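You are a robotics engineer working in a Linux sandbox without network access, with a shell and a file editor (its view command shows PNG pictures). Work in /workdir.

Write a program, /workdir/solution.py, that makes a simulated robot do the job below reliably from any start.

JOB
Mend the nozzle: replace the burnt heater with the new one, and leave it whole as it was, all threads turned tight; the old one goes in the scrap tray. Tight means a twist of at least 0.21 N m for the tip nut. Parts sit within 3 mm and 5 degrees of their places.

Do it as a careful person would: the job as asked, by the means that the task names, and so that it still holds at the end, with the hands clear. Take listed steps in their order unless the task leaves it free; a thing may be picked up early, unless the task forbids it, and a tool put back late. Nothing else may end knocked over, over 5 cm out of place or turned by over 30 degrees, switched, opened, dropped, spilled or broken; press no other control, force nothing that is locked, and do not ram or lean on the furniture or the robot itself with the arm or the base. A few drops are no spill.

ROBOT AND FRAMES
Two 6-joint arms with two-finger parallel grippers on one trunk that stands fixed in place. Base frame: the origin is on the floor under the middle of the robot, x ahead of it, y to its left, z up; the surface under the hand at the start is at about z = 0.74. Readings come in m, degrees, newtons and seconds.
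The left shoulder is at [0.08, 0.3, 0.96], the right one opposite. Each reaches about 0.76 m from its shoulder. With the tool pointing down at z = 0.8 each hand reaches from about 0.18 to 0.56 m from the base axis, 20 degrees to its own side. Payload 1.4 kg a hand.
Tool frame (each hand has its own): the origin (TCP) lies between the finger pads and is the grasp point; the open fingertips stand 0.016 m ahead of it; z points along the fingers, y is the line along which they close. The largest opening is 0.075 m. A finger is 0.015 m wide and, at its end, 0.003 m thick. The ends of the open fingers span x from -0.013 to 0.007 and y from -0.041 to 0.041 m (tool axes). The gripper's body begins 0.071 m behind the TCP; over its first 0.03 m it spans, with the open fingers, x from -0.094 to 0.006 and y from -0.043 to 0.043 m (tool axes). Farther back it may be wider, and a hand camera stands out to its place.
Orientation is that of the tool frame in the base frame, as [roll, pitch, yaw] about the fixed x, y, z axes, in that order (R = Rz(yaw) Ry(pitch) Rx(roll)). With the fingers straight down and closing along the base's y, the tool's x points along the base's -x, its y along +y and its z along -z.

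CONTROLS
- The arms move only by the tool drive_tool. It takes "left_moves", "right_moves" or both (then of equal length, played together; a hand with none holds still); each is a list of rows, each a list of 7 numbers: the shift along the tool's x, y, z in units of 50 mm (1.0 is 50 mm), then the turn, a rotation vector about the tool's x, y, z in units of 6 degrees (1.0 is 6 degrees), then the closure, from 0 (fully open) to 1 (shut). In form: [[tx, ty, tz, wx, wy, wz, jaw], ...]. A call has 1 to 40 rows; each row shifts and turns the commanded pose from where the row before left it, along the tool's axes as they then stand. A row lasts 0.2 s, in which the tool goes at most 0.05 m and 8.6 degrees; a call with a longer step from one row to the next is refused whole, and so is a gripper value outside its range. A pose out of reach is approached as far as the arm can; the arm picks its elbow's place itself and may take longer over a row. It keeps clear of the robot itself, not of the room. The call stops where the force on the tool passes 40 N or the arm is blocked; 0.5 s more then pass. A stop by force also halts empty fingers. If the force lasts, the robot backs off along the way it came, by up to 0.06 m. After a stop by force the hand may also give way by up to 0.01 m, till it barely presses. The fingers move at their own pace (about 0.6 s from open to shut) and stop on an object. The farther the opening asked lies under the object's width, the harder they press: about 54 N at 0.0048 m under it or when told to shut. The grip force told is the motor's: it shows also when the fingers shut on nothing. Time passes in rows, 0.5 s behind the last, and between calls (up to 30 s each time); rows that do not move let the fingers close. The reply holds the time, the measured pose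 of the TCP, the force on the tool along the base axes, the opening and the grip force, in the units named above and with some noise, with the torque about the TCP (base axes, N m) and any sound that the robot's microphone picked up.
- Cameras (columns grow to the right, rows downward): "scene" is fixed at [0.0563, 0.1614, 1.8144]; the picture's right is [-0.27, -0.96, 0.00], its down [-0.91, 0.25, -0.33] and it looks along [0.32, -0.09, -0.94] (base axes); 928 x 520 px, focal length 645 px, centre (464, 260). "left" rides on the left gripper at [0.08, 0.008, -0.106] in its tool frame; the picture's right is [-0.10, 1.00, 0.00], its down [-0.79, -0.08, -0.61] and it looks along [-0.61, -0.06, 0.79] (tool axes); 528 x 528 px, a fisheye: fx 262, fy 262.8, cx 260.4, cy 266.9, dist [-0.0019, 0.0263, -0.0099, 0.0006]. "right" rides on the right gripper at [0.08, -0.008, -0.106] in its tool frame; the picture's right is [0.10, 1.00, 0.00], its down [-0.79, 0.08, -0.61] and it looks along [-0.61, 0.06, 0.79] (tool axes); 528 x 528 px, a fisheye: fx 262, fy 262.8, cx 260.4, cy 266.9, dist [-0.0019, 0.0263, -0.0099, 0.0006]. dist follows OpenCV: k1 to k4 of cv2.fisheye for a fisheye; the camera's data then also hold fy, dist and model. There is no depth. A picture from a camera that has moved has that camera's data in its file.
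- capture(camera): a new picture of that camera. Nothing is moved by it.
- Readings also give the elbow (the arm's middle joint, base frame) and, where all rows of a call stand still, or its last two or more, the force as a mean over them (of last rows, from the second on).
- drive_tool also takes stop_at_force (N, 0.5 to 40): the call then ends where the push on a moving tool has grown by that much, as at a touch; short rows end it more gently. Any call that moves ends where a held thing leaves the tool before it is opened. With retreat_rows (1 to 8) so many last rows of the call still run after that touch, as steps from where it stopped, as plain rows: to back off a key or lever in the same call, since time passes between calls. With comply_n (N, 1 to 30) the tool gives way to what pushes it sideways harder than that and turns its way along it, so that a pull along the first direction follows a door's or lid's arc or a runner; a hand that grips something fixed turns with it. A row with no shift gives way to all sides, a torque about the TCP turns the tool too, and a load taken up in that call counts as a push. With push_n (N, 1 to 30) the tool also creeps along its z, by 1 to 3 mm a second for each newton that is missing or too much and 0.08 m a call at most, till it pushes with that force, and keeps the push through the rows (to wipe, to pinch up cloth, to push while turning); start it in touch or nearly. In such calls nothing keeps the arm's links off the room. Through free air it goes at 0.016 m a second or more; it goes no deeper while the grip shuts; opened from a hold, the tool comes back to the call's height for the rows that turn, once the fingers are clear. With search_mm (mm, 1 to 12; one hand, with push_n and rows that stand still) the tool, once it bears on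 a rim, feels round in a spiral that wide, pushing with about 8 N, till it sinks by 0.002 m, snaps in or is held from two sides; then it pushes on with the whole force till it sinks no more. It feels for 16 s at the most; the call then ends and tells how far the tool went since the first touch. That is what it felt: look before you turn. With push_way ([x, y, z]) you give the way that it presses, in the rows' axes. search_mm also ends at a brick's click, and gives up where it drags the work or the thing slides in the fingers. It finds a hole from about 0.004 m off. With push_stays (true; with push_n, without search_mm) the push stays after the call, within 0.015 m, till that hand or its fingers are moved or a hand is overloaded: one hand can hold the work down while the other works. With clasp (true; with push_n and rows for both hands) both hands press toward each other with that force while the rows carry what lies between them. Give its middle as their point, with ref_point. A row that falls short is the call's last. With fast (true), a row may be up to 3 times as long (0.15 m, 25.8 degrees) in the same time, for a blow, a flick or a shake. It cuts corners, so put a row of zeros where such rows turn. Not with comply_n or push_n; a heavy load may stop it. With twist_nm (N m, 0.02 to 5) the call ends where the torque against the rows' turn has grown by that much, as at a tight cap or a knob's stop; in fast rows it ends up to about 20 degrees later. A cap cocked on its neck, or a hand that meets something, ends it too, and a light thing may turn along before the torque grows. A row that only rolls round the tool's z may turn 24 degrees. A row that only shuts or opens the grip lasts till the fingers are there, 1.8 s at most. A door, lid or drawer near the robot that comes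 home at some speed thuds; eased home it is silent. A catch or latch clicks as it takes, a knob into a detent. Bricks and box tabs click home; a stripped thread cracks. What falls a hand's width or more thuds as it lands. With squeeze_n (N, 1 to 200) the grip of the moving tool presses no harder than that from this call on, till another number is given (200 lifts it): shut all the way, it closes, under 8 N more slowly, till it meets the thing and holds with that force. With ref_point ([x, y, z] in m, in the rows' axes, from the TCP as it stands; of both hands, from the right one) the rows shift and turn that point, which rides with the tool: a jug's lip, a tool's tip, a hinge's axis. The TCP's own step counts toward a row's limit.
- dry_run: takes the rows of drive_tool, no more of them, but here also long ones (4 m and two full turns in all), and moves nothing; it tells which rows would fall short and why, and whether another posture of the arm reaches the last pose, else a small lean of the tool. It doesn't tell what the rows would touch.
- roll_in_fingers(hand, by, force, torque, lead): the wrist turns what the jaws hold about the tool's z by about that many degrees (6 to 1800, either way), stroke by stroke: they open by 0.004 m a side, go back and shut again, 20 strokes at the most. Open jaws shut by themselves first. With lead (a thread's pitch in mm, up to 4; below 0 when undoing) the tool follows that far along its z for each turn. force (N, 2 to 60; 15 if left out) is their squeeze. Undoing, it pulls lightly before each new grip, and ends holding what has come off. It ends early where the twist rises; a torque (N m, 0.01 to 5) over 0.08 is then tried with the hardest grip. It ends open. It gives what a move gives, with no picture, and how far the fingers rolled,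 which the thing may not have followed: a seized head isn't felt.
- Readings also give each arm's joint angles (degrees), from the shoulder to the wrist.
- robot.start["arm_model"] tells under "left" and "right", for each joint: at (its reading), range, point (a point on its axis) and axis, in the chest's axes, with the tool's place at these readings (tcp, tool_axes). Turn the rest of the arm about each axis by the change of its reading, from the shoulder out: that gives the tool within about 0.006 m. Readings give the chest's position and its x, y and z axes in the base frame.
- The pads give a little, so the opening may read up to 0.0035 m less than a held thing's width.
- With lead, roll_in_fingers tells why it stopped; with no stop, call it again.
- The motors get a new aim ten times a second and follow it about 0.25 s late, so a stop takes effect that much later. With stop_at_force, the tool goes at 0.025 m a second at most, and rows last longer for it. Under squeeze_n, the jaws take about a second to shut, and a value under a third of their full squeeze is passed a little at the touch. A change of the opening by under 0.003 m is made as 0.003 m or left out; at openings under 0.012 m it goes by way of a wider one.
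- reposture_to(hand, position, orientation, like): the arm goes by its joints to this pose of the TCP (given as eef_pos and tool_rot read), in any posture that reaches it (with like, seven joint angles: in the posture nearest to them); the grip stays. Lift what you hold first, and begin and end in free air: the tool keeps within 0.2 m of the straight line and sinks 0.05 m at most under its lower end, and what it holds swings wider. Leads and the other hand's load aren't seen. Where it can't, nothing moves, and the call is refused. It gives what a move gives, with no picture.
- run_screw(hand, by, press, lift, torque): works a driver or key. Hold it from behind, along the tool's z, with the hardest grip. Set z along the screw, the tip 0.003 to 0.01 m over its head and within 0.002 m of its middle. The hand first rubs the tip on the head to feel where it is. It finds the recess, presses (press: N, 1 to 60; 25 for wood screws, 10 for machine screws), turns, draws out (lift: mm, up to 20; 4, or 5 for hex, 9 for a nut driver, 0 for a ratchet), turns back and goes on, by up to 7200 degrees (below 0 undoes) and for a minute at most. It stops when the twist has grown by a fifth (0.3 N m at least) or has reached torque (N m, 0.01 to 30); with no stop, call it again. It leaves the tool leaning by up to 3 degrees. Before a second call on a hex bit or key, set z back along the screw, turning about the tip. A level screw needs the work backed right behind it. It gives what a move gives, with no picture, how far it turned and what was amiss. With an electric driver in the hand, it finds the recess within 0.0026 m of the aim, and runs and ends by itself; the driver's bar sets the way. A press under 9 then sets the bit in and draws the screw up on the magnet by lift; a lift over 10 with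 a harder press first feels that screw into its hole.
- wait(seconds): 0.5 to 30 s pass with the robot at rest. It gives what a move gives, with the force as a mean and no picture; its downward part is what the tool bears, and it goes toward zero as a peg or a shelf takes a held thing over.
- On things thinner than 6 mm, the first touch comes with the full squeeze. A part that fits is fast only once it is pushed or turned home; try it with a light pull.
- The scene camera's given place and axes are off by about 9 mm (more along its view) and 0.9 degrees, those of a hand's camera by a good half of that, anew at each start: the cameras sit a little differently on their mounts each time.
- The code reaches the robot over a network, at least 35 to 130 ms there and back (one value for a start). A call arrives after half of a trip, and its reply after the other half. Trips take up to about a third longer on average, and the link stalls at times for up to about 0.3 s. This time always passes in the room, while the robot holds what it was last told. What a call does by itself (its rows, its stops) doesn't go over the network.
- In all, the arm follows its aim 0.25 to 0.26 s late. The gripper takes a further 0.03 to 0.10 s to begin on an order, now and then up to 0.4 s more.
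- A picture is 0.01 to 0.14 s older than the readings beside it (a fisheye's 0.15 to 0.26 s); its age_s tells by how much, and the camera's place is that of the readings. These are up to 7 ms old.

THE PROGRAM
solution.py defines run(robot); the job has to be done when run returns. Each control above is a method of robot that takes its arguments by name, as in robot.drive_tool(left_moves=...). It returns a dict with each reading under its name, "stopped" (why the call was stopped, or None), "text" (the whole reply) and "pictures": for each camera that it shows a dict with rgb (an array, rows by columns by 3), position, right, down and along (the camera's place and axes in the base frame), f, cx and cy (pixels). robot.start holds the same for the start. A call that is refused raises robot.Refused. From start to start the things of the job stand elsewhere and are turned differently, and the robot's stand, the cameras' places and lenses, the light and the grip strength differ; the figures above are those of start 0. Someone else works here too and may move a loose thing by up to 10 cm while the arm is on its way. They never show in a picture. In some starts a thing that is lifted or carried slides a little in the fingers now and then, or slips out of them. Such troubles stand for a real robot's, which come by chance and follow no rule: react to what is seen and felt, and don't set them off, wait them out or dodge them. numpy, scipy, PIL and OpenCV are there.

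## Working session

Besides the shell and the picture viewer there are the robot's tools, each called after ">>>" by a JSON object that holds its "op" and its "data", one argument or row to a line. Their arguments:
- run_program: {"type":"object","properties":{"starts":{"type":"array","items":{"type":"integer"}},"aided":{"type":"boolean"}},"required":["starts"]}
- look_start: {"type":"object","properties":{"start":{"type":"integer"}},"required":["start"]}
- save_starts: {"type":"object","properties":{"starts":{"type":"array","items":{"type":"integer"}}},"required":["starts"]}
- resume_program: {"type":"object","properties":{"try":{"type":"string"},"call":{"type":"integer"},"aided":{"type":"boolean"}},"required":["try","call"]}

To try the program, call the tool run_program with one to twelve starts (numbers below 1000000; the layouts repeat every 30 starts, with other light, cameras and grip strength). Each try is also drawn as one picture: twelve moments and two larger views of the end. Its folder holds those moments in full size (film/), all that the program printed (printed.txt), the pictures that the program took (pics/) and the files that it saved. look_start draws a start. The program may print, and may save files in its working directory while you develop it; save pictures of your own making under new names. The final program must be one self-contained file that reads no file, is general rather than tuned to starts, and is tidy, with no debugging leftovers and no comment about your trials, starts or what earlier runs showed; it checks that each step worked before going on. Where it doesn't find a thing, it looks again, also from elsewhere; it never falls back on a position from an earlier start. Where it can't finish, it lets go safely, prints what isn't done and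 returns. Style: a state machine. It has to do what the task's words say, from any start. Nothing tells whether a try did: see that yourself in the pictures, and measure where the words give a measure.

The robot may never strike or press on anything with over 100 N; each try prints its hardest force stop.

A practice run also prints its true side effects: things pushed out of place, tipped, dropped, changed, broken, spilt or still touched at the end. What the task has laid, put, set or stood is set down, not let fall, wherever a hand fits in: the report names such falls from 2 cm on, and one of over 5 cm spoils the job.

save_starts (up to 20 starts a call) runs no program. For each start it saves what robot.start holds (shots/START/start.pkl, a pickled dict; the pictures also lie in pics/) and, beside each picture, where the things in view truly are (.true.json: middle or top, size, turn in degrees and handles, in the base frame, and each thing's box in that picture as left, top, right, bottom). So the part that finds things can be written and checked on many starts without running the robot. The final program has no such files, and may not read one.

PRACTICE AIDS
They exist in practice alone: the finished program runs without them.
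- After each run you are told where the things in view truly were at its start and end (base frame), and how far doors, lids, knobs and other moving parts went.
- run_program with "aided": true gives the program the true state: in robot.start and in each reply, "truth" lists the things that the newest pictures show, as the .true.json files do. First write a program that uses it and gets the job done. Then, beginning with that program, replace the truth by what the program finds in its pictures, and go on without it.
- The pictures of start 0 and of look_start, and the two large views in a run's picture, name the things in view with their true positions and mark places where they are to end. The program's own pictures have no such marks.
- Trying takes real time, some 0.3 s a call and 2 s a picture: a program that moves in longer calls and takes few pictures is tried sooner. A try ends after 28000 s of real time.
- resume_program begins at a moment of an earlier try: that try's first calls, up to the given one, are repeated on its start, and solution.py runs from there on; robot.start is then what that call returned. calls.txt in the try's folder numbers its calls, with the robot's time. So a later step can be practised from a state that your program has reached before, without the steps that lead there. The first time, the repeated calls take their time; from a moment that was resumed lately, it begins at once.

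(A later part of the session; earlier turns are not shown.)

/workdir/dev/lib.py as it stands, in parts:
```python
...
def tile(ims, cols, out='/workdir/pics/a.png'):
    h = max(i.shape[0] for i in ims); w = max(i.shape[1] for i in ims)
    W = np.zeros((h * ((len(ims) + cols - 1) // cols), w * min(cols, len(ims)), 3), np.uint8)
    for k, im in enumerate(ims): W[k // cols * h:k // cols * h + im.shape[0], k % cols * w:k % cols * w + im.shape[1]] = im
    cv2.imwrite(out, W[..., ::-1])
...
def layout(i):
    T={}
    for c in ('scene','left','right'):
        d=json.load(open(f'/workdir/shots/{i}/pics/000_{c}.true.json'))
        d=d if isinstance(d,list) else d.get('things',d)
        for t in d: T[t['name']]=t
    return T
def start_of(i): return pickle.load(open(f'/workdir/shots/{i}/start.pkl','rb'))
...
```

```bash
cd /workdir; cat dev/b_vision.py; cat dev/c_things.py
```

```text
# ---------------------------------------------------------------------------
# Pictures, and fitting the outlines of known shapes to them
# ---------------------------------------------------------------------------
# What falls off from inside a shape to outside it; ANY is any change of colour.
GREEN = np.array([-0.3, 1.0, -0.7])
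DARK = np.array([-0.3, -0.6, -0.1])
COPPER = np.array([0.8, -0.1, -0.9])
ANY = np.zeros(3)

CELL = 4 * MM
FLOOR = np.stack(np.meshgrid(np.arange(0.16, 0.92, CELL), np.arange(-0.56, 0.62, CELL), [TABLE_Z]), -1)[:, :, 0]


class Picture:
    """A hand camera's picture; pose is the camera's place in the room."""

    def __init__(self, data):
        self.rgb = np.asarray(data["rgb"], np.float32)
        axes = np.array([data["right"], data["down"], data["along"]], float).T
        self.pose = pose(data["position"], Rotation.from_matrix(axes).as_matrix())
        self.focal = np.array([data["f"], data.get("fy", data["f"])], float)
        self.centre = np.array([data["cx"], data["cy"]], float)
        self.dist = np.array(data["dist"], float)
        self.size = np.array(self.rgb.shape[1::-1])
        self.covers = []

    def project(self, points):
        """Pixels of points that are given in the camera's frame."""
        radius = np.hypot(points[..., 0], points[..., 1]) + 1e-12
        theta = np.arctan2(radius, points[..., 2])
        k, t2 = self.dist, theta * theta
        theta = theta * (1 + t2 * (k[0] + t2 * (k[1] + t2 * (k[2] + t2 * k[3]))))
        pixels = points[..., :2] * (theta / radius)[..., None] * self.focal + self.centre
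        return np.where(points[..., 2:] > 0, pixels, -1000.0)

    def pixels(self, points):
        """Pixels of points that are given in the room."""
        return self.project(apply(inverse(self.pose), points))

    def shows(self, pixels, margin=5):
        inside = (pixels > margin).all(-1) & (pixels < self.size - 1 - margin).all(-1)
        return inside & (np.linalg.norm(pixels - self.size / 2, axis=-1) < 0.525 * self.size[0] - margin)

    @cached_property
    def open_view(self):
        """1 where the picture shows the room, 0 where the hand or its load is."""
        view = self.shows(np.stack(np.meshgrid(*map(np.arange, self.size)), -1)).astype(np.float32)
        for points, _ in self.covers:
            corners = silhouette(points)[0]
            ways = np.roll(corners, -1, 0) - corners
            line = corners[:, None] + np.linspace(0, 1, 8)[:, None] * ways[:, None]
            cv2.fillPoly(view, [np.round(self.project(line.reshape(-1, 3))).astype(np.int32)], 0)
        return cv2.erode(view, np.ones((7, 7), np.uint8))

    @cached_property
    def tones(self):
        """Lightness, warmth and greenness, each as a logarithm against the table's colour."""
        pixels = self.pixels(FLOOR[20:-20:3, 15:100:3])
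        colours = sample(self.rgb, pixels)[sample(self.open_view, pixels) > 0.5]
        table = np.median(colours if len(colours) > 50 else self.rgb.reshape(-1, 3), 0)
        ratio = np.log((cv2.GaussianBlur(self.rgb, (0, 0), 0.8) + 8) / (table + 8))
        red, green, blue = ratio.transpose(2, 0, 1)
        return np.dstack([(red + green + blue) / 3, red - blue, green - (red + blue) / 2])

    @cached_property
    def grain(self):
        """The direction of edges as (cos, sin) of twice their normal's angle, short where faint."""
        smooth = cv2.GaussianBlur(np.log(self.rgb + 25), (0, 0), 0.9)
        dx, dy = cv2.Sobel(smooth, cv2.CV_32F, 1, 0), cv2.Sobel(smooth, cv2.CV_32F, 0, 1)
        tensor = np.dstack([(dx * dx).sum(2), (dy * dy).sum(2), (dx * dy).sum(2)])
        xx, yy, xy = cv2.GaussianBlur(tensor, (0, 0), 1.0).transpose(2, 0, 1)
        return np.dstack([xx - yy, 2 * xy]) * (self.open_view / (xx + yy + 0.04))[..., None]

    def edges(self, pixels, normals, colours, reach):
        """Along each outward normal, the place where that colour falls off most."""
        steps = np.arange(-reach - 1.5, reach + 1.51, 0.5)
        line = pixels[:, None] + steps[None, :, None] * normals[:, None]
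        along = np.stack([-normals[:, 1], normals[:, 0]], 1)[:, None]
        profile = sum(sample(self.rgb, line + aside * along) for aside in (-0.8, 0, 0.8)) / 3
        change = profile[:, :-4] - profile[:, 4:]
        fall = np.where(colours.any(1)[:, None], np.einsum("nsc,nc->ns", change, colours),
                        np.linalg.norm(change, axis=2) * 0.7)
        best = np.argmax(fall[:, 1:-1], 1) + 1
        before, peak, after = (fall[np.arange(len(best)), best + k] for k in (-1, 0, 1))
        offset = steps[best + 2] + 0.25 * (before - after) / np.minimum(before - 2 * peak + after, -1e-6)
        found = (peak >= before) & (peak >= after) & (peak > 6)
        return pixels + np.where(found, offset, 0)[:, None] * normals, found


def sample(image, pixels):
    """Values of an image at a two-dimensional array of pixels."""
    pixels = np.asarray(pixels, np.float32)
    return cv2.remap(np.asarray(image, np.float32), pixels[..., 0], pixels[..., 1], cv2.INTER_LINEAR)


def circle(radius, z, corners=36, centre=(0, 0)):
    angles = np.arange(corners) * 2 * math.pi / corners
    return np.stack([centre[0] + radius * np.cos(angles), centre[1] + radius * np.sin(angles),
                     np.full(corners, float(z))], 1) * MM


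def lathe(*profile, **shape):
    """Corner points of a convex solid from (radius, height) pairs in mm."""
    return np.vstack([circle(radius, z, **shape) for radius, z in profile])


def block(half_x, half_y, low, high):
    return np.array([[x, y, z] for z in (low, high) for x in (-half_x, half_x) for y in (-half_y, half_y)]) * MM


def placed_solids(where, solids):
    return [(apply(where, points), colour) for points, colour in solids]


def silhouette(points):
    """Outline of a convex solid seen from the origin, and its edges' inward normals."""
    ahead = unit(points.mean(0))
    across = unit(np.cross(ahead, [0.31, 0.9, 0.1]))
    local = points @ np.array([across, np.cross(ahead, across), ahead]).T
    flat = (1000 * local[:, :2] / np.maximum(local[:, 2:], 1e-4)).astype(np.float32)
    outline = points[cv2.convexHull(flat, returnPoints=False)[:, 0]]
    normals = unit(np.cross(outline, np.roll(outline, -1, 0)))
    return outline, normals * np.sign(normals @ ahead)[:, None]


def outline_marks(picture, solids, spacing=2.5):
    """Visible points on the outlines of solids: points, pixel normals, colours.

    A solid is (corner points in the camera's frame, colour). Later solids hide
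    earlier ones; one without a colour only hides.
    """
    outlines = [silhouette(points) for points, _ in solids]
    marks = [(np.zeros((0, 3)), np.zeros((0, 2)), np.zeros((0, 3)))]
    for k, (corners, colour) in enumerate(solids):
        if colour is None or corners[:, 2].min() <= 0:
            continue
        first, inward = outlines[k]
        second = np.roll(first, -1, 0)
        lengths = np.linalg.norm(picture.project(first) - picture.project(second), axis=1) + 1e-9
        ends = np.r_[0, np.cumsum(lengths)]
        places = np.arange(spacing / 2, min(ends[-1], 3000), spacing)
        edge = np.searchsorted(ends, places) - 1
        way = second[edge] - first[edge]
        points = first[edge] + ((places - ends[edge]) / lengths[edge])[:, None] * way
        pixels = picture.project(points)
        along = unit(picture.project(points + 1e-3 * way) - pixels)
        normals = np.stack([along[:, 1], -along[:, 0]], 1)
        normals *= -np.sign(((picture.project(points + 1e-4 * inward[edge]) - pixels) * normals).sum(1))[:, None]
        seen = picture.shows(pixels)
        for _, cover in outlines[k + 1:]:
            seen &= (unit(points) @ cover.T).min(1) < -2.5 / picture.focal[0]
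        marks.append((points[seen], normals[seen], np.tile(colour, (seen.sum(), 1))))
    return [np.vstack(column) for column in zip(*marks)]


def fit_outline(picture, marks_at, placing, spread, reaches):
    """Fit the values from which placing makes a pose in the camera's frame.

    Returns the values, the number of marks that lie on an edge, and their share.
    """
    spread = np.asarray(spread, float)
    values = np.zeros(len(spread))
    hits, total = 0, 1
    for reach in reaches:
        placed = placing(values * spread)
        points, normals, colours = marks_at(placed)
        if len(points) < 8:
            return values * spread, 0, 0.0
        pixels, found = picture.edges(picture.project(points), normals, colours, reach)
        own = apply(inverse(placed), points)[found]
        pixels, normals, total = pixels[found], normals[found], len(points)
        soft = max(0.35, reach / 6)

        def misses(v):
            return ((picture.project(apply(placing(v * spread), own)) - pixels) * normals).sum(1)

        for _ in range(5):
            miss = misses(values)
            jac = np.stack([(misses(values + 1e-3 * e) - miss) / 1e-3 for e in np.eye(len(values))], 1)
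            weight = 1 / (soft ** 2 + miss ** 2) / 4
            normal = jac.T @ (jac * weight[:, None]) + np.eye(len(values))
            values = values - np.linalg.solve(normal, jac.T @ (weight * miss) + values)
        hits = int((np.abs(misses(values)) < 0.8).sum())
    return values * spread, hits, hits / total


# One finger's outline as the hand camera sees it (mm, tool frame, y from the pad's face).
FINGER_OUTLINE = np.array([[-48.14, 1.93, -35.72], [-6.39, -0.11, 12.8], [6.23, 0.22, 15.16],
                           [7.43, 2.59, 14.4], [7.61, 7.4, -13.24], [7.53, 23.43, -51.61]]) * MM
FINGER_TIP = np.vstack([FINGER_OUTLINE[1:5], np.array([[7.5, 0, -13], [-29, 1, -13], [-29, 7, -13]]) * MM])
FINGER_ROOT = np.vstack([FINGER_OUTLINE[[0, 4, 5]], np.array([[7.5, 0, -13], [-29, 1, -13], [7.5, 2, -70],
                                                              [7.5, 26, -70], [-75, 2, -70], [-75, 26, -70]]) * MM])
PALM = block(52, 60, -85, -58) + [-42 * MM, 0, 0]


def on_finger(points, side, gap):
    return points * [1, side, 1] + [0, side * gap / 2, 0]


def hand_solids(gap):
    """The hand in the tool's frame, as solids that hide things."""
    fingers = [on_finger(piece, side, gap) for side in (1, -1) for piece in (FINGER_TIP, FINGER_ROOT)]
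    return [(points, None) for points in fingers + [PALM]]


def fit_mount(picture, mount, gap):
    """Where the camera really sits on the hand, from the open fingers' outlines."""
    def marks_at(tool):
        points, normals = [], []
        for side in (1, -1):
            corners = apply(tool, on_finger(FINGER_OUTLINE, side, gap))
            for edge, (count, begin, end) in enumerate([(34, 0.15, 1), (7, 0, 1), (3, 0, 1), (14, 0, 1), (28, 0, 0.9)]):
                way = corners[edge + 1] - corners[edge]
                line = corners[edge] + np.outer(begin + (end - begin) * (np.arange(count) + 0.5) / count, way)
                along = unit(picture.project(line + 1e-3 * way) - picture.project(line))
                points.append(line)
                normals.append(side * np.stack([along[:, 1], -along[:, 0]], 1))
        points = np.vstack(points)
        return points, np.vstack(normals), np.tile([-0.2, -0.4, -0.4], (len(points), 1))

    def placing(step):
        return inverse(mount @ nudged(np.eye(4), step))

    spread = [3 * MM, 3 * MM, 6 * MM, 0.32, 0.32, 0.32]
    step, _, share = fit_outline(picture, marks_at, placing, spread, (24, 16, 10, 6, 3, 2, 2))
    return inverse(placing(step)), share


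# ---------------------------------------------------------------------------
# The things of the job, and how they are found
# ---------------------------------------------------------------------------
# The fixture, in a frame on the post's axis at the table's level.
FIXTURE = ([(block(44.8, 75, 0, 9.9), GREEN)]
           + [(lathe((6.3, 10), (6.3, 16), corners=6, centre=(x, y)), DARK) for x in (-28, 28) for y in (-58.15, 58.15)]
           + [(block(35.7, 35.7, 10, 30.2), DARK), (lathe((24, 30), (24, 50)), None)])
STACK = [(lathe((18.5, 50), (18.5, 118), (12, 150)), None)]
BARE_TIP = [(lathe((18.5, 50), (18.5, 131)), None), (lathe((6, 131), (6, 140), (0.4, 151)), COPPER)]
POST_TOP = 151 * MM
STUD_TOP = 131 * MM


TRAY = block(65, 50, 0, 28)
TRAY_FLOOR = 4 * MM
LEAFLET = np.vstack([block(97, 210, 0, 1), block(1, 210, 264, 265)])


def on_floor(picture, mask, height=0.0):
    """A picture's mask as it falls on the table's grid."""
    return sample(mask * picture.open_view, picture.pixels(FLOOR + height * UP))


def find_slab(cells, size, hollow=0.0):
    """Pose of the rectangle that best fits marked cells of the table, and a score up to 1."""
    count = round(length(size) / 2 / CELL) + 6
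    reach = np.arange(-count, count + 1) * CELL
    around = np.stack(np.meshgrid(reach, reach), -1)
    best = (None, 0.0)
    for yaw in range(-90, 90, 4):
        local = np.abs(around @ turn([0, 0, yaw])[:2, :2])
        beyond = (local - np.array(size) / 2).max(-1)
        inside = (beyond < 0) & (local.max(-1) >= hollow / 2)
        pattern = (inside * 1.0 - ((beyond > 0) & (beyond < 0.02))) / inside.sum()
        score = cv2.filter2D(np.float32(cells), -1, np.float32(pattern), borderType=cv2.BORDER_CONSTANT)
        cell = np.unravel_index(score.argmax(), score.shape)
        if score[cell] > best[1]:
            best = (pose(FLOOR[cell], turn([0, 0, yaw])), float(score[cell]))
    return best


def find_plate(picture):
    _, warmth, green = picture.tones.transpose(2, 0, 1)
    return find_slab(on_floor(picture, (green > 0.25) & (warmth < 0.5), 0.01), (0.09, 0.15), hollow=0.072)


def find_tray(picture):
    _, warmth, green = picture.tones.transpose(2, 0, 1)
    return find_slab(on_floor(picture, (green < -0.15) & (warmth > 0.6), 0.016), (0.13, 0.1))


def bare_table(picture):
    """The cells that a picture shows, and those of them that are bare table."""
    light, warmth, green = picture.tones.transpose(2, 0, 1)
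    plain = (light > -0.6) & (light < 0.42) & (np.abs(warmth) < 0.14) & (np.abs(green) < 0.08)
    plain &= np.linalg.norm(picture.grain, axis=2) < 0.4
    return on_floor(picture, 1.0) > 0.9, on_floor(picture, plain) > 0.5


def find_leaflet(pictures):
    """The leaflet stands where some picture shows paper and none shows the table."""
    paper = np.any([on_floor(picture, picture.tones[..., 0] > 0.35) > 0.5 for picture in pictures], 0)
    paper = cv2.morphologyEx(np.uint8(paper), cv2.MORPH_CLOSE, np.ones((15, 15), np.uint8))
    bare = np.any([bare_table(picture)[1] for picture in pictures], 0)
    return find_slab(np.where(bare, -1.0, paper), (0.194, 0.42))


def fit_hand(picture, hand, mount, fixture, solids, reaches):
    """The hand's real pose from the fixture's outline, or None where that doesn't show."""
    def placing(step):
        return inverse(nudged(hand, step) @ mount) @ fixture

    def marks_at(where):
        return outline_marks(picture, placed_solids(where, FIXTURE + solids) + picture.covers)

    step, hits, share = fit_outline(picture, marks_at, placing, [10 * MM] * 3 + [3] * 3, reaches)
    picture.report = (step, hits, share)
    return nudged(hand, step) if hits > 90 and share > 0.62 else None
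```

```bash
cd /workdir; cat dev/c_parts.py; cat dev/d_arm.py
```

```text
class Part:
    """A part with a bore. Its frame lies on its axis, at its lower end (sizes in mm).

    tone is its lightness, warmth and greenness against the table's, with their leeway.
    """

    def __init__(self, name, profile, bores, seat, grip, tone, leeway, corners=36):
        self.name, self.corners = name, corners
        self.hull = lathe(*profile, corners=corners)
        self.bores = [circle(bores[0], 0), circle(bores[1], profile[-1][1])]
        self.radius = max(radius for radius, _ in profile) * MM
        self.width = 2 * self.radius * math.cos(math.pi / corners)
        self.height, self.seat, self.grip = profile[-1][1] * MM, seat * MM, grip * MM
        self.reversible = bores[0] == bores[1]
        self.tone, self.leeway = np.array(tone), np.array(leeway)

    def solids(self, where):
        """Its body, and the bore of the end that faces the camera."""
        level = inverse(where)[2, 3]
        bore = self.bores[:1] if level < 0 else self.bores[1:] if level > self.height else []
        return [(apply(where, points), ANY) for points in [self.hull] + bore]

    def middle(self, where):
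        return apply(where, self.height / 2 * UP)

    def likeness(self, picture):
        return np.exp(-0.5 * (((picture.tones - self.tone) / self.leeway) ** 2).sum(2))

    def rests(self, fallen):
        """The ways it can rest on the table with its middle over the origin."""
        spins = (0, 15, 30, 45) if self.corners == 6 else (0,)
        turns = [(turn([0, 0, spin]), self.height / 2) for spin in spins]
        if fallen:
            turns += [] if self.reversible else [(turn([180, 0, 0]), self.height / 2)]
            turns += [(turn([0, 0, yaw]) @ turn([0, 90, 0]) @ turn([0, 0, 30]), self.width / 2)
                      for yaw in range(0, 180 if self.reversible else 360, 15)]
        return [pose(level * UP - axes[:, 2] * self.height / 2, axes) for axes, level in turns]


def barrel(radius, height, chamfer):
    return [(radius - chamfer, 0), (radius, chamfer), (radius, height - chamfer), (radius - chamfer, height)]


CAP = Part("tip cap", [(10.3, 0), (11, 0.7), (11, 8.6), (9.3, 17)], (6.2, 6.1), 132, 13,
           (-0.5, 2.0, 0.2), (0.6, 0.5, 0.2))
NUT = Part("tip nut", barrel(16.7, 13, 0.4), (9.4, 9.4), 118, 12.5, (-1.2, 0.15, 0), (0.5, 0.2, 0.12), corners=6)
RING = Part("insulating ring", barrel(18.5, 10, 0.3), (11.3, 11.3), 108, 12.5, (0.6, 0.25, 0), (0.35, 0.2, 0.12))
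TUBE = Part("shield tube", barrel(18.45, 50, 0.4), (16, 11.4), 58, 35, (-0.2, 0.05, 0), (0.9, 0.25, 0.15))
OLD_HEATER = Part("burnt heater", barrel(15, 55, 0.8), (11.3, 11.3), 50, 41, (-1.3, 0.5, 0), (0.5, 0.25, 0.12))
NEW_HEATER = Part("new heater", barrel(15, 55, 0.8), (11.3, 11.3), 50, 41, (-0.7, 1.0, 0.2), (0.7, 0.35, 0.13))


def fit_part(picture, part, where, spread, reaches, axes=np.eye(3), covers=None):
    """Refine a part's pose; spread is how far it may be off along and about the given axes."""
    centre = pose(part.middle(where), axes)
    own = inverse(centre) @ where
    view = inverse(picture.pose) @ centre
    covers = picture.covers if covers is None else covers

    def placing(step):
        return view @ nudged(np.eye(4), step) @ own

    def marks_at(placed):
        return outline_marks(picture, part.solids(placed) + covers, spacing=2.0)

    step, hits, share = fit_outline(picture, marks_at, placing, spread, reaches)
    return picture.pose @ placing(step), share if hits > 20 else 0.0


def match_part(picture, part, likeness, where, shifts):
    """How well outline and colour of a part match the picture, for each shift of a pose."""
    view = inverse(picture.pose)
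    solids = part.solids(view @ where)
    points, normals, _ = outline_marks(picture, solids)
    if len(points) < 20:
        return np.zeros(len(shifts))
    every = max(1, len(points) // 50)
    points, (across, down) = points[::every], normals[::every].T
    body = silhouette(solids[0][0])[0]
    body = 0.75 * body[::max(1, len(body) // 10)] + 0.25 * part.middle(view @ where)
    shifts = (shifts @ view[:3, :3].T)[:, None]
    grain = sample(picture.grain, picture.project(points + shifts))
    outline = (grain[..., 0] * (across ** 2 - down ** 2) + grain[..., 1] * 2 * across * down).mean(1)
    return outline * (0.3 + 0.7 * np.sqrt(sample(likeness, picture.project(body + shifts)).mean(1)))


def search_part(picture, part, around, radius, fallen=False, floor=TABLE_Z):
    """Poses in which the part may rest on the table near a point, with their scores, the best first."""
    likeness = part.likeness(picture)
    tile = np.arange(-0.024, 0.025, 0.002)
    shifts = np.stack(np.meshgrid(tile, tile, [0]), -1).reshape(-1, 3)
    count = math.ceil(radius / 0.05 - 0.5)
    found = []
    for step in itertools.product(range(-count, count + 1), repeat=2):
        centre = np.r_[around[:2] + 0.05 * np.array(step), floor]
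        pixels = picture.pixels(centre + shifts + part.height / 2 * UP)[None]
        promise = sample(likeness, pixels) * sample(picture.open_view, pixels)
        if 0.05 * length(step) > radius + 0.025 or promise.max() < 0.3:
            continue
        for rest in part.rests(fallen):
            scores = match_part(picture, part, likeness, shifted(rest, centre), shifts)
            found.append((scores.max(), shifted(rest, centre + shifts[scores.argmax()])))
    found.sort(key=lambda item: -item[0])
    refined = []
    for _, where in found[:5]:
        spin = 8 if part.corners == 6 or where[2, 2] ** 2 < 0.5 else 0
        where, share = fit_part(picture, part, where, [4 * MM, 4 * MM, 2.5 * MM, 0.8, 0.8, spin], (4, 3, 2, 2))
        refined.append((share * match_part(picture, part, likeness, where, np.zeros((1, 3)))[0], where))
    return sorted(refined, key=lambda item: -item[0])


# ---------------------------------------------------------------------------
# One arm: friction-compensated moves of the real hand
# ---------------------------------------------------------------------------
FULL_GAP = 0.075
GRIP_POINT = np.array([0.0, 0.0, 7 * MM])


class Trouble(Exception):
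    """A step didn't work; the text says what was seen or felt."""


def hand_at(point, heading, tilt):
    """The tool pose that has the middle of the pads at a point."""
    axes = hand_axes(heading, tilt)
    return pose(np.asarray(point) - axes @ GRIP_POINT, axes)


class Arm:
    FRICTION = np.array([0.3, 0.8, 0.55, 0.55, 0.6, 0.37])

    def __init__(self, robot, side):
        self.robot, self.side = robot, side
        self.chain = Chain(robot.start, side)
        self.calibration = Calibration(self.chain)
        self.base = self.chain.points[0]
        self.q = self.chain.rest.copy()
        self.play = 0.0
        self.note(robot.start)
        self.command = self.read.copy()
        self.jaw = 0.0
        picture = Picture(robot.start["pictures"][side])
        self.mount = fit_mount(picture, inverse(self.read) @ picture.pose, self.gap)[0]

    def note(self, reply):
        side = self.side
        rotation = Rotation.from_euler("xyz", reply[side + "_tool_rot"], degrees=True).as_matrix()
        self.read = pose(reply[side + "_eef_pos"], rotation)
        before = self.q
        self.q = self.chain.solve(self.read, np.array(reply[side + "_joint angles"])[JOINTS])[0]
        self.play = float(np.clip(self.play + (self.q[0] - before[0]) / abs(Calibration.PLAY), -1, 1))
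        self.gap = reply[side + "_finger_gap"]
        self.force = np.array(reply[side + "_wrist_force"], float)
        self.torque = np.array(reply[side + "_torque"], float)
        self.reply = reply

    @property
    def pose(self):
        return self.calibration.forward(self.q, self.play)

    @property
    def lag(self):
        return self.chain.solve(self.command, self.q)[0] - self.q

    def heading_to(self, point):
        return bearing(point - self.base)

    def joints_for(self, goal, near=None, room=2.0):
        """Joint readings that put the real hand at the goal, or None if it is out of reach."""
        q, reached = self.calibration.solve(goal, self.q if near is None else near, self.play)
        return q if reached and self.chain.room(q) >= room else None

    def send(self, commands, rest=0, **options):
        """Play commanded tool poses, one row each (more where a step is long)."""
        rows = []
        scale = 3 if options.get("fast") else 1
        for goal in commands:
            step = difference(goal, self.command)
            count = math.ceil(max(length(step[:3]) / 0.045, length(step[3:]) / 8.2, 1e-6) / scale)
            for _ in range(count):
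                axes = self.command[:3, :3].T
                rows.append([*(axes @ step[:3] / count / 0.05).tolist(), *(axes @ step[3:] / count / 6).tolist(), self.jaw])
                self.command = nudged(self.command, step / count)
        rows += [[0.0] * 6 + [self.jaw]] * rest
        for first in range(0, len(rows), 40):
            self.note(self.robot.drive_tool(**{self.side + "_moves": rows[first:first + 40]}, **options))
            if self.reply["stopped"]:
                self.command = self.read.copy()
                return False
        return True

    def line(self, goals, step=0.03, swing=7.5):
        """Joint readings along straight lines of the real hand through the goals."""
        here, path = self.pose, [self.q]
        for goal in goals:
            way = difference(goal, here)
            count = max(1, math.ceil(length(way[:3]) / step), math.ceil(length(way[3:]) / swing))
            for k in range(1, count + 1):
                path.append(self.joints_for(nudged(here, way * k / count), path[-1], room=0.0))
                if path[-1] is None:
                    raise Trouble(f"the {self.side} hand can't reach {goal[:3, 3].round(3)}")
            here = goal
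        return path[1:]

    def follow(self, path, rest=0, **options):
        """Follow joint readings, each joint led by what its friction takes."""
        commands, before = [], self.q
        start = self.q
        for q in path:
            lead = self.FRICTION * np.clip((q - before) / 0.12, -1, 1)
            commands.append(self.chain.forward(q + lead))
            before = q
        done = self.send(commands, rest, **options)
        TRACE.append(dict(side=self.side, path=np.array(path), start=start, q=self.q, command=self.chain.solve(self.command, self.q)[0], gap=self.gap, force=self.force, stopped=self.reply["stopped"]))
        return done

    def move(self, *goals, step=0.03, swing=7.5, **options):
        return self.follow(self.line(goals, step, swing), **options)

    def settle(self, goal, within=0.7 * MM, tries=6):
        for _ in range(tries):
            if length((goal - self.pose)[:3, 3]) < within and length(difference(goal, self.pose)[3:]) < 0.8:
                return True
            self.move(goal)
        return False

    def set_gap(self, gap, **options):
        self.jaw = float(np.clip(1 - gap / FULL_GAP, 0, 1))
        return self.send([], 1, **options)

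    def photo(self):
        reply = self.robot.capture(camera=self.side)
        picture = Picture(reply["pictures"][self.side])
        picture.pose = self.pose @ self.mount
        picture.covers = placed_solids(inverse(self.mount), hand_solids(self.gap))
        picture.reply = reply
        return picture
```

```bash
cd /workdir; cat dev/x_dev.py; cat dev/e9.py; cat dev/lib.py
```

```text
import pickle
np.set_printoptions(precision=4, suppress=True, linewidth=200)
LOG = []
def show(a, tag='', goal=None):
    r = a.reply
    e = '' if goal is None else f" miss={(difference(a.pose, goal)*[1e3,1e3,1e3,1,1,1]).round(1)}"
    snd = [l for l in r['text'].split('\n') if not l.startswith(('left', 'right', 'chest', 'clock'))]
    print(f"{tag} t={r['clock']:.1f} p={(a.pose[:3,3]*1000).round(1)}{e} lag={a.lag.round(1)} F={a.force.round(1)} M={a.torque} gap={a.gap} g={r[a.side+'_grip_force']} {r['stopped'] or ''} {snd or ''}")
def truth_of(r):
    return {t['name']: t for t in r.get('truth', [])}
def tshow(r, *names):
    t = truth_of(r.reply)
    print('    truth', [(n, t[n]['centre'], t[n]['yaw'], t[n]['tilt']) for n in names if n in t])
TRACE = []
def keep(a, pic, tag, **more):
    LOG.append(dict(tag=tag, side=a.side, pic=pic.reply['pictures'][a.side], tool=a.pose, mount=a.mount, gap=a.gap, truth=truth_of(pic.reply), **more))
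def locate(a, N, tag='', solids=None, reaches=(12, 8, 5, 3, 2, 2)):
    pic = a.photo()
    seen = fit_hand(pic, a.pose, a.mount, N, STACK if solids is None else solids, reaches)
    step, hits, share = pic.report
    print(f'  locate {tag} step={(step*[1e3,1e3,1e3,1,1,1]).round(1)} hits={hits} share={share:.2f}')
    if seen is not None: a.calibration.learn(a.q, a.play, seen)
    pic.pose = a.pose @ a.mount
    keep(a, pic, tag, N=N, ok=seen is not None)
    return pic
def shot(a, tag=''):
    pic = a.photo(); keep(a, pic, tag); return pic
def save():
    pickle.dump(LOG, open('log.pkl', 'wb')); pickle.dump(TRACE, open('trace.pkl', 'wb'))
class Counted:
    def __init__(self, robot, calls=0): self._r, self.calls, self.start, self.Refused = robot, calls, robot.start, robot.Refused
    def __getattr__(self, name):
        f = getattr(self._r, name)
        def g(*a, **k):
            self.calls += 1
            return f(*a, **k)
        return g
def checkpoint(name, robot, L, R, *rest):
    L.robot = R.robot = None
    pickle.dump((robot.calls, [dict(vars(a), chain=vars(a.chain), calibration={k: v for k, v in vars(a.calibration).items() if k != 'chain'}, first_picture=None) for a in (L, R)], rest), open(f'cp_{name}.pkl', 'wb'))
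    L.robot = R.robot = robot
    print('CHECKPOINT', name, 'call', robot.calls)
def restore(path, robot):
    calls, arms, rest = pickle.load(open('/workdir/runs/' + path, 'rb'))
    robot.calls = calls; out = []
    for d in arms:
        a = Arm.__new__(Arm); vars(a).update(d)
        a.chain = Chain.__new__(Chain); vars(a.chain).update(d['chain'])
        a.calibration = Calibration(a.chain); vars(a.calibration).update(d['calibration'])
        a.robot = robot; out.append(a)
    return (*out, *rest)
def run(robot):
    try: body(Counted(robot))
    finally: save()
def body(robot):
    L, R = Arm(robot, 'left'), Arm(robot, 'right')
    R.move(raised(R.pose, 0.07), hand_at([0.33, -0.42, 0.955], -24, 10))
    L.move(raised(L.pose, 0.07), hand_at([0.38, 0.22, 0.955], -15, 15), rest=1)
    pic = L.photo(); guess, score = find_plate(pic)
    seen = fit_hand(pic, L.pose, L.mount, guess, STACK, (16, 10, 6, 4, 3, 2, 2)); print(score, pic.report)
    off = difference(L.pose, seen) * [1, 1, 0, 0, 0, 1]
    back = nudged(seen, off) @ inverse(seen); N = back @ guess
    L.calibration.learn(L.q, L.play, back @ seen); keep(L, pic, 'first', N=N, ok=True)
    n = N[:3, 3]; h = L.heading_to(n); print('N', n, bearing(N[:3, 0]))
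    for dh, back in ((0, 0.06), (55, 0.02), (-45, 0.02), (0, 0.0)):
        L.move(hand_at(n + [0, 0, 0.2] - back * direction(h + dh), h + dh, 22), rest=1); locate(L, N, f's{dh}', reaches=(20, 12, 8, 5, 3, 2, 2))
    L.move(hand_at([0.33, 0.42, 0.955], 24, 10))
    R.move(hand_at([0.38, -0.22, 0.955], 15, 15), rest=1)
    pic = R.photo(); guess, score = find_plate(pic)
    guess = pose(guess[:3, 3], turn([0, 0, bearing(N[:3, 0]) + wrapped(bearing(guess[:3, 0]) - bearing(N[:3, 0]), 180)]))
    seen = fit_hand(pic, R.pose, R.mount, guess, STACK, (16, 10, 6, 4, 3, 2, 2)); print(score, pic.report)
    if seen is not None: R.calibration.learn(R.q, R.play, N @ inverse(guess) @ seen)
    keep(R, pic, 'first', N=N, ok=seen is not None)
    hr = R.heading_to(n)
    for dh, back in ((20, 0.12), (-25, 0.12)):
        R.move(hand_at(n + [0, 0, 0.2] - back * direction(hr), hr + dh, 22), rest=1); locate(R, N, f's{dh}', reaches=(20, 12, 8, 5, 3, 2, 2))
import sys, pickle, glob
exec(open('/workdir/dev/a_geom.py').read()); exec(open('/workdir/dev/b_vision.py').read()); exec(open('/workdir/dev/c_things.py').read()); exec(open('/workdir/dev/c_parts.py').read())
np.set_printoptions(precision=4, suppress=True, linewidth=200)
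def load(run): return pickle.load(open(glob.glob(f'/workdir/runs/{run}')[0] + '/log.pkl', 'rb'))
def cam_of(e): return e['tool'] @ e['mount']
def overlay(e, curves, box, z=4, cam=None, gamma=.75):
    pic = Picture(e['pic']); cam = cam_of(e) if cam is None else cam
    im = (255 * (pic.rgb[box[1]:box[3], box[0]:box[2]] / 255) ** gamma).astype(np.uint8)
    im = cv2.resize(im, None, fx=z, fy=z, interpolation=cv2.INTER_CUBIC)
    for pts in curves:
        px = (pic.project(apply(inverse(cam), pts)) - box[:2] + .5) * z - .5
        for p in px: cv2.circle(im, (int(round(p[0])), int(round(p[1]))), 1, (255, 0, 255), -1)
    return im
def tile(ims, cols, out='/workdir/pics/a.png'):
    h = max(i.shape[0] for i in ims); w = max(i.shape[1] for i in ims)
    W = np.zeros((h * ((len(ims) + cols - 1) // cols), w * min(cols, len(ims)), 3), np.uint8)
    for k, im in enumerate(ims): W[k // cols * h:k // cols * h + im.shape[0], k % cols * w:k % cols * w + im.shape[1]] = im
    cv2.imwrite(out, W[..., ::-1])
def side_rect(e, n, z0, z1, half=25, s=8):
    pic = Picture(e['pic']); cam = cam_of(e)
    v = unit((n - cam[:3, 3]) * [1, 1, 0]); a = np.cross(v, UP)
    xs = np.arange(-half, half, 1 / s); zs = np.arange(z1, z0, -1 / s)
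    P = n + (xs[None, :, None] * a + zs[:, None, None] * UP) * MM
    im = sample(pic.rgb, pic.project(apply(inverse(cam), P.reshape(-1, 3))).reshape(len(zs), len(xs), 2))
    im = (255 * (im / 255) ** .75).astype(np.uint8)
    for z in range(z0, z1, 10):
        y = int((z1 - z) * s); cv2.line(im, (0, y), (30, y), (255, 255, 0), 1); cv2.putText(im, str(z), (0, y - 2), 0, .45, (255, 255, 0), 1)
    for x in range(-20, 21, 5):
        for y in range(0, im.shape[0], 20): im[y:y + 3, int((x + half) * s)] = (255, 0, 255)
    return im
def top_rect(e, c, half=24, s=8, cam=None):
    pic = Picture(e['pic']); cam = cam_of(e) if cam is None else cam
    xs = np.arange(-half, half, 1 / s)
    P = np.asarray(c) + (xs[None, :, None] * np.array([1., 0, 0]) - xs[:, None, None] * np.array([0, 1., 0])) * MM
    im = sample(pic.rgb, pic.project(apply(inverse(cam), P.reshape(-1, 3))).reshape(len(xs), len(xs), 2))
    im = (255 * (im / 255) ** .6).astype(np.uint8)
    for x in range(-20, 21, 5):
        for y in range(-20, 21, 5): cv2.circle(im, (int((x + half) * s), int((y + half) * s)), 1, (255, 0, 255), -1)
    return im
import json
def layout(i):
    T={}
    for c in ('scene','left','right'):
        d=json.load(open(f'/workdir/shots/{i}/pics/000_{c}.true.json'))
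        d=d if isinstance(d,list) else d.get('things',d)
        for t in d: T[t['name']]=t
    return T
def start_of(i): return pickle.load(open(f'/workdir/shots/{i}/start.pkl','rb'))
def pic_of(e):
    p = Picture(e['pic']); p.pose = cam_of(e); p.covers = placed_solids(inverse(e['mount']), hand_solids(e['gap'])); return p
def draw(pic, solids, where, box=(0,0,528,528), z=1):
    pts,_,_ = outline_marks(pic, placed_solids(inverse(pic.pose)@where, solids) + pic.covers)
    im = cv2.resize((255*(pic.rgb[box[1]:box[3], box[0]:box[2]]/255)**.75).astype(np.uint8), None, fx=z, fy=z, interpolation=cv2.INTER_CUBIC)
    for p in (pic.project(pts) - box[:2] + .5)*z - .5: cv2.circle(im, (int(round(p[0])), int(round(p[1]))), 0 if z < 3 else 1, (255,0,255), -1)
    return im
def draw_part(pic, part, where, z=4, half=50):
    pts,_,_ = outline_marks(pic, part.solids(inverse(pic.pose)@where) + pic.covers, 3)
    c = np.clip(pic.pixels(part.middle(where)).round().astype(int), half, 527-half); box=(c[0]-half,c[1]-half,c[0]+half,c[1]+half)
    im = cv2.resize((255*(pic.rgb[box[1]:box[3], box[0]:box[2]]/255)**.7).astype(np.uint8), None, fx=z, fy=z, interpolation=cv2.INTER_CUBIC)
    for p in (pic.project(pts) - box[:2] + .5)*z - .5: cv2.circle(im, (int(round(p[0])), int(round(p[1]))), 1, (255,0,255), -1)
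    return im
def part_by(name): return {p.name:p for p in (CAP,NUT,RING,TUBE,OLD_HEATER,NEW_HEATER)}[name]
def to_world(e, t):
    N=e['N']; tn=[v['centre'] for k,v in e['truth'].items() if k in('shield tube','tip cap')][0]
    R=turn([0,0,wrapped(bearing(N[:3,0]),180)])
    return R@(np.array(t)-[tn[0],tn[1],.74])+N[:3,3]
def tone_at(pic, part, where):
    view=inverse(pic.pose); body=silhouette(apply(view@where,part.hull))[0]; body=.75*body+.25*part.middle(view@where)
    t=sample(pic.tones,pic.project(body)[None])[0]; return np.median(t,0).round(2), t.std(0).round(2)
```

View /workdir/start0/pics/000_scene.png

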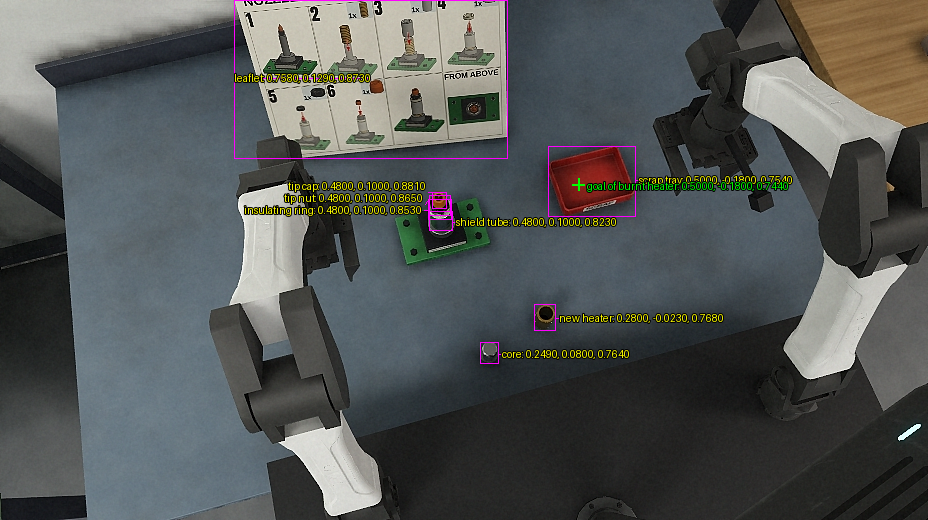

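```bash
cd /workdir; cat dev/e7.py; echo ------; cat dev/e8.py; echo -----; python3 - <<'E'
import sys; sys.path.insert(0,'dev')
exec(open('dev/lib.py').read())
for i in range(30):
    T=layout(i)
    def f(n): 
        t=T.get(n); 
        return None if t is None else (np.round(t.get('centre',t.get('top')),3)[:2].tolist(), t.get('yaw'))
    print(i, {k:f(k) for k in T if k in ('new heater','scrap tray','tip cap') or 'leaf' in k or 'core' in k})
print(layout(0))
E
```

```text
def body(robot):
    L, R, N, n, h, z = restore('010_start0/cp_off.pkl', robot); L.bias[:] = 0
    at = lambda hd, z, t=15: hand_at(n + [0, 0, z], hd, t)
    z = 0.1375
    L.move(at(60, z + 0.003)); show(L, 'over', at(60, z))
    L.move(at(60, z - 0.003), step=0.002); show(L, 'down', at(60, z)); tshow(locate(L, N), 'tip nut')
    for k in range(22):
        tight = False
        if k < 17:
            L.move(at(-60, z - 0.002))
        else:
            for hd in range(50, -61, -10):
                L.move(at(hd, z - 0.001))
                if L.lag[5] < -1.5: tight = True; break
        show(L, f'turn{k}', at(-60, z)); r = shot(L); tshow(r, 'tip nut')
        if tight: break
        z = truth_of(r)['tip nut']['centre'][2] - 0.74 + 0.0035
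        L.set_gap(0.05)
        L.move(at(60, z)); L.set_gap(0, squeeze_n=50)
    checkpoint('snug', robot, L, R, N, n, h, z, hd)
    for k in range(14):
        hd -= 1.5
        L.move(at(hd, z - 0.001), rest=3); show(L, f'hd {hd}', at(hd, z)); tshow(shot(L), 'tip nut')
------
def body(robot):
    L, R, N, n, h, z, hd = restore('011_start0/cp_snug.pkl', robot)
    at = lambda hd, z, t=15: hand_at(n + [0, 0, z], hd, t)
    hd -= 12
    for k in range(20):
        hd -= 4
        L.move(at(hd, z - 0.001), rest=3); r = L.reply
        print(hd, L.lag[5].round(1), L.torque[2], L.gap, [l for l in r['text'].split('\n') if 'heard' in l], r['stopped'], bearing(-L.pose[:3,0]).__round__(1))
    tshow(shot(L), 'tip nut')
-----
0 {'new heater': ([0.28, -0.023], -23.0), 'tip cap': ([0.48, 0.1], -90.0), 'scrap tray': ([0.5, -0.18], -90.0), 'core': ([0.249, 0.08], -78.0), 'leaflet': ([0.758, 0.129], -99.0)}
1 {'new heater': ([0.588, 0.097], -61.0), 'tip cap': ([0.48, 0.05], -90.0), 'scrap tray': ([0.479, -0.153], 106.0), 'core': ([0.249, 0.03], -78.0), 'leaflet': ([0.79, 0.117], -71.0)}
2 {'new heater': ([0.557, -0.076], -3.0), 'tip cap': ([0.48, 0.05], -90.0), 'scrap tray': ([0.5, -0.23], -90.0), 'core': ([0.249, 0.03], -78.0), 'leaflet': ([0.697, 0.001], -87.0)}
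3 {'new heater': ([0.646, -0.066], 50.0), 'tip cap': ([0.48, 0.1], -90.0), 'scrap tray': ([0.5, -0.18], -90.0), 'leaflet': ([0.675, 0.215], -93.0), 'core': ([0.249, 0.08], -78.0)}
4 {'new heater': ([0.35, 0.079], -36.0), 'tip cap': ([0.48, 0.1], -90.0), 'scrap tray': ([0.45, -0.123], 9.0), 'core': ([0.249, 0.08], -78.0)}
5 {'new heater': ([0.537, 0.319], -35.0), 'tip cap': ([0.48, 0.2], -90.0), 'core': ([0.249, 0.18], -78.0), 'scrap tray': ([0.512, 0.014], 22.0), 'leaflet': ([0.755, 0.088], -87.0)}
6 {'new heater': ([0.399, 0.016], 19.0), 'tip cap': ([0.48, 0.1], -90.0), 'core': ([0.249, 0.08], -78.0), 'scrap tray': ([0.565, -0.064], -84.0), 'leaflet': ([0.751, 0.153], -87.0)}
7 {'new heater': ([0.574, -0.01], 83.0), 'tip cap': ([0.48, 0.05], -90.0), 'scrap tray': ([0.456, -0.197], 146.0), 'core': ([0.249, 0.03], -78.0)}
8 {'new heater': ([0.407, 0.176], 140.0), 'tip cap': ([0.48, 0.15], -90.0), 'core': ([0.249, 0.13], -78.0), 'scrap tray': ([0.529, -0.044], -3.0), 'leaflet': ([0.731, 0.116], -94.0)}
9 {'new heater': ([0.568, 0.092], -135.0), 'tip cap': ([0.48, 0.1], -90.0), 'scrap tray': ([0.514, -0.117], 108.0), 'core': ([0.249, 0.08], -78.0), 'leaflet': ([0.737, 0.191], -85.0)}
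10 {'new heater': ([0.533, -0.028], 2.0), 'tip cap': ([0.48, 0.1], -90.0), 'scrap tray': ([0.5, -0.18], -90.0), 'core': ([0.249, 0.08], -78.0), 'leaflet': ([0.727, 0.07], -108.0)}
11 {'new heater': ([0.375, 0.037], -148.0), 'tip cap': ([0.48, 0.1], -90.0), 'scrap tray': ([0.411, -0.078], 177.0), 'core': ([0.249, 0.08], -78.0), 'leaflet': ([0.696, 0.012], -88.0)}
12 {'new heater': ([0.529, -0.037], 79.0), 'tip cap': ([0.48, 0.15], -90.0), 'core': ([0.249, 0.13], -78.0), 'scrap tray': ([0.405, -0.031], -85.0), 'leaflet': ([0.752, 0.092], -83.0)}
13 {'new heater': ([0.4, -0.076], 45.0), 'tip cap': ([0.48, 0.1], -90.0), 'core': ([0.249, 0.08], -78.0), 'scrap tray': ([0.538, -0.054], 166.0), 'leaflet': ([0.75, 0.056], -86.0)}
14 {'new heater': ([0.381, 0.079], 6.0), 'tip cap': ([0.48, 0.05], -90.0), 'scrap tray': ([0.5, -0.23], -90.0), 'core': ([0.249, 0.03], -78.0)}
15 {'new heater': ([0.377, -0.042], 63.0), 'tip cap': ([0.48, 0.1], -90.0), 'scrap tray': ([0.541, -0.103], 11.0), 'core': ([0.249, 0.08], -78.0)}
16 {'new heater': ([0.514, -0.023], 121.0), 'tip cap': ([0.48, 0.1], -90.0), 'scrap tray': ([0.504, -0.142], -2.0), 'core': ([0.249, 0.08], -78.0)}
17 {'new heater': ([0.545, 0.012], -159.0), 'tip cap': ([0.48, 0.1], -90.0), 'scrap tray': ([0.395, -0.087], 85.0), 'core': ([0.249, 0.08], -78.0), 'leaflet': ([0.757, 0.121], -74.0)}
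18 {'new heater': ([0.382, 0.139], -144.0), 'tip cap': ([0.48, 0.1], -90.0), 'scrap tray': ([0.5, -0.18], -90.0), 'core': ([0.249, 0.08], -78.0), 'leaflet': ([0.694, 0.062], -86.0)}
19 {'new heater': ([0.546, 0.021], -6.0), 'tip cap': ([0.48, 0.1], -90.0), 'scrap tray': ([0.463, -0.149], 112.0), 'core': ([0.249, 0.08], -78.0), 'leaflet': ([0.729, 0.08], -87.0)}
20 {'new heater': ([0.576, 0.125], 112.0), 'tip cap': ([0.48, 0.05], -90.0), 'scrap tray': ([0.458, -0.128], -6.0), 'core': ([0.249, 0.03], -78.0), 'leaflet': ([0.777, 0.132], -102.0)}
21 {'new heater': ([0.535, -0.039], -121.0), 'tip cap': ([0.48, 0.05], -90.0), 'scrap tray': ([0.5, -0.23], -90.0), 'core': ([0.249, 0.03], -78.0)}
22 {'new heater': ([0.469, 0.06], -126.0), 'tip cap': ([0.48, 0.15], -90.0), 'core': ([0.249, 0.13], -78.0), 'scrap tray': ([0.567, -0.042], 88.0), 'leaflet': ([0.762, 0.278], -110.0)}
23 {'new heater': ([0.58, 0.097], 163.0), 'tip cap': ([0.48, 0.1], -90.0), 'scrap tray': ([0.5, -0.18], -90.0), 'core': ([0.249, 0.08], -78.0), 'leaflet': ([0.804, 0.111], -89.0)}
24 {'new heater': ([0.611, 0.083], -76.0), 'tip cap': ([0.48, 0.15], -90.0), 'scrap tray': ([0.5, -0.13], -90.0), 'core': ([0.249, 0.13], -78.0)}
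25 {'new heater': ([0.608, 0.128], 6.0), 'tip cap': ([0.48, 0.2], -90.0), 'core': ([0.249, 0.18], -78.0), 'scrap tray': ([0.546, 0.021], 96.0), 'leaflet': ([0.795, 0.15], -97.0)}
26 {'new heater': ([0.334, 0.174], -122.0), 'tip cap': ([0.48, 0.2], -90.0), 'core': ([0.249, 0.18], -78.0), 'scrap tray': ([0.481, -0.011], 97.0), 'leaflet': ([0.749, 0.073], -98.0)}
27 {'new heater': ([0.325, -0.081], 21.0), 'tip cap': ([0.48, 0.05], -90.0), 'scrap tray': ([0.546, -0.096], 112.0), 'core': ([0.249, 0.03], -78.0), 'leaflet': ([0.789, 0.102], -75.0)}
28 {'new heater': ([0.426, 0.052], 158.0), 'tip cap': ([0.48, 0.15], -90.0), 'core': ([0.249, 0.13], -78.0), 'scrap tray': ([0.565, -0.006], 89.0), 'leaflet': ([0.787, 0.144], -74.0)}
29 {'new heater': ([0.599, 0.131], -47.0), 'tip cap': ([0.48, 0.1], -90.0), 'scrap tray': ([0.489, -0.096], 65.0), 'core': ([0.249, 0.08], -78.0)}
{'new heater': {'name': 'new heater', 'centre': [0.28, -0.023, 0.768], 'size': [0.03, 0.03, 0.055], 'yaw': -23.0, 'tilt': 0, 'foot_top_z': [0.74, 0.795], 'box': [494, 99, 551, 158]}, 'shield tube': {'name': 'shield tube', 'centre': [0.48, 0.1, 0.823], 'size': [0.037, 0.037, 0.05], 'yaw': -90.0, 'tilt': 0, 'foot_top_z': [0.798, 0.848], 'box': [506, 281, 545, 327]}, 'insulating ring': {'name': 'insulating ring', 'centre': [0.48, 0.1, 0.853], 'size': [0.037, 0.037, 0.01], 'yaw': -90.0, 'tilt': 0, 'foot_top_z': [0.848, 0.858], 'box': [525, 306, 548, 330]}, 'tip nut': {'name': 'tip nut', 'centre': [0.48, 0.1, 0.865], 'size': [0.029, 0.034, 0.013], 'yaw': -90.0, 'tilt': 0, 'foot_top_z': [0.858, 0.871], 'box': [530, 311, 552, 337]}, 'tip cap': {'name': 'tip cap', 'centre': [0.48, 0.1, 0.881], 'size': [0.022, 0.022, 0.017], 'yaw': -90.0, 'tilt': 0, 'foot_top_z': [0.872, 0.889], 'box': [536, 321, 556, 345]}, 'burnt heater':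 {'name': 'burnt heater', 'centre': [0.48, 0.1, 0.817], 'size': [0.03, 0.03, 0.055], 'yaw': -90.0, 'tilt': 0, 'foot_top_z': [0.79, 0.845], 'box': [508, 280, 522, 295]}, 'scrap': {'name': 'scrap', 'top': [0.5, -0.18, 0.744], 'size': [0.124, 0.094], 'yaw': -90.0}, 'scrap tray': {'name': 'scrap tray', 'centre': [0.5, -0.18, 0.754], 'size': [0.13, 0.1, 0.028], 'yaw': -90.0, 'tilt': 0, 'foot_top_z': [0.74, 0.768], 'box': [296, 218, 417, 305]}, 'core': {'name': 'core', 'centre': [0.249, 0.08, 0.764], 'size': [0.03, 0.03, 0.048], 'yaw': -78.0, 'tilt': 0, 'foot_top_z': [0.74, 0.788]}, 'leaflet': {'name': 'leaflet', 'centre': [0.758, 0.129, 0.873], 'size': [0.42, 0.193, 0.265], 'yaw': -99.0, 'tilt': 0, 'foot_top_z': [0.74, 1.005], 'box': [354, 313, 531, 505]}}
```

```bash
cd /workdir; python3 - <<'E'
import sys; sys.path.insert(0,'dev')
exec(open('dev/lib.py').read())
ims=[cv2.resize(np.asarray(start_of(i)['pictures']['scene']['rgb']),None,fx=.5,fy=.5,interpolation=cv2.INTER_AREA) for i in (1,2,3,4,5,7,8,10,14,22,25,29)]
tile(ims,3)
E
```

```text
(no output)
```

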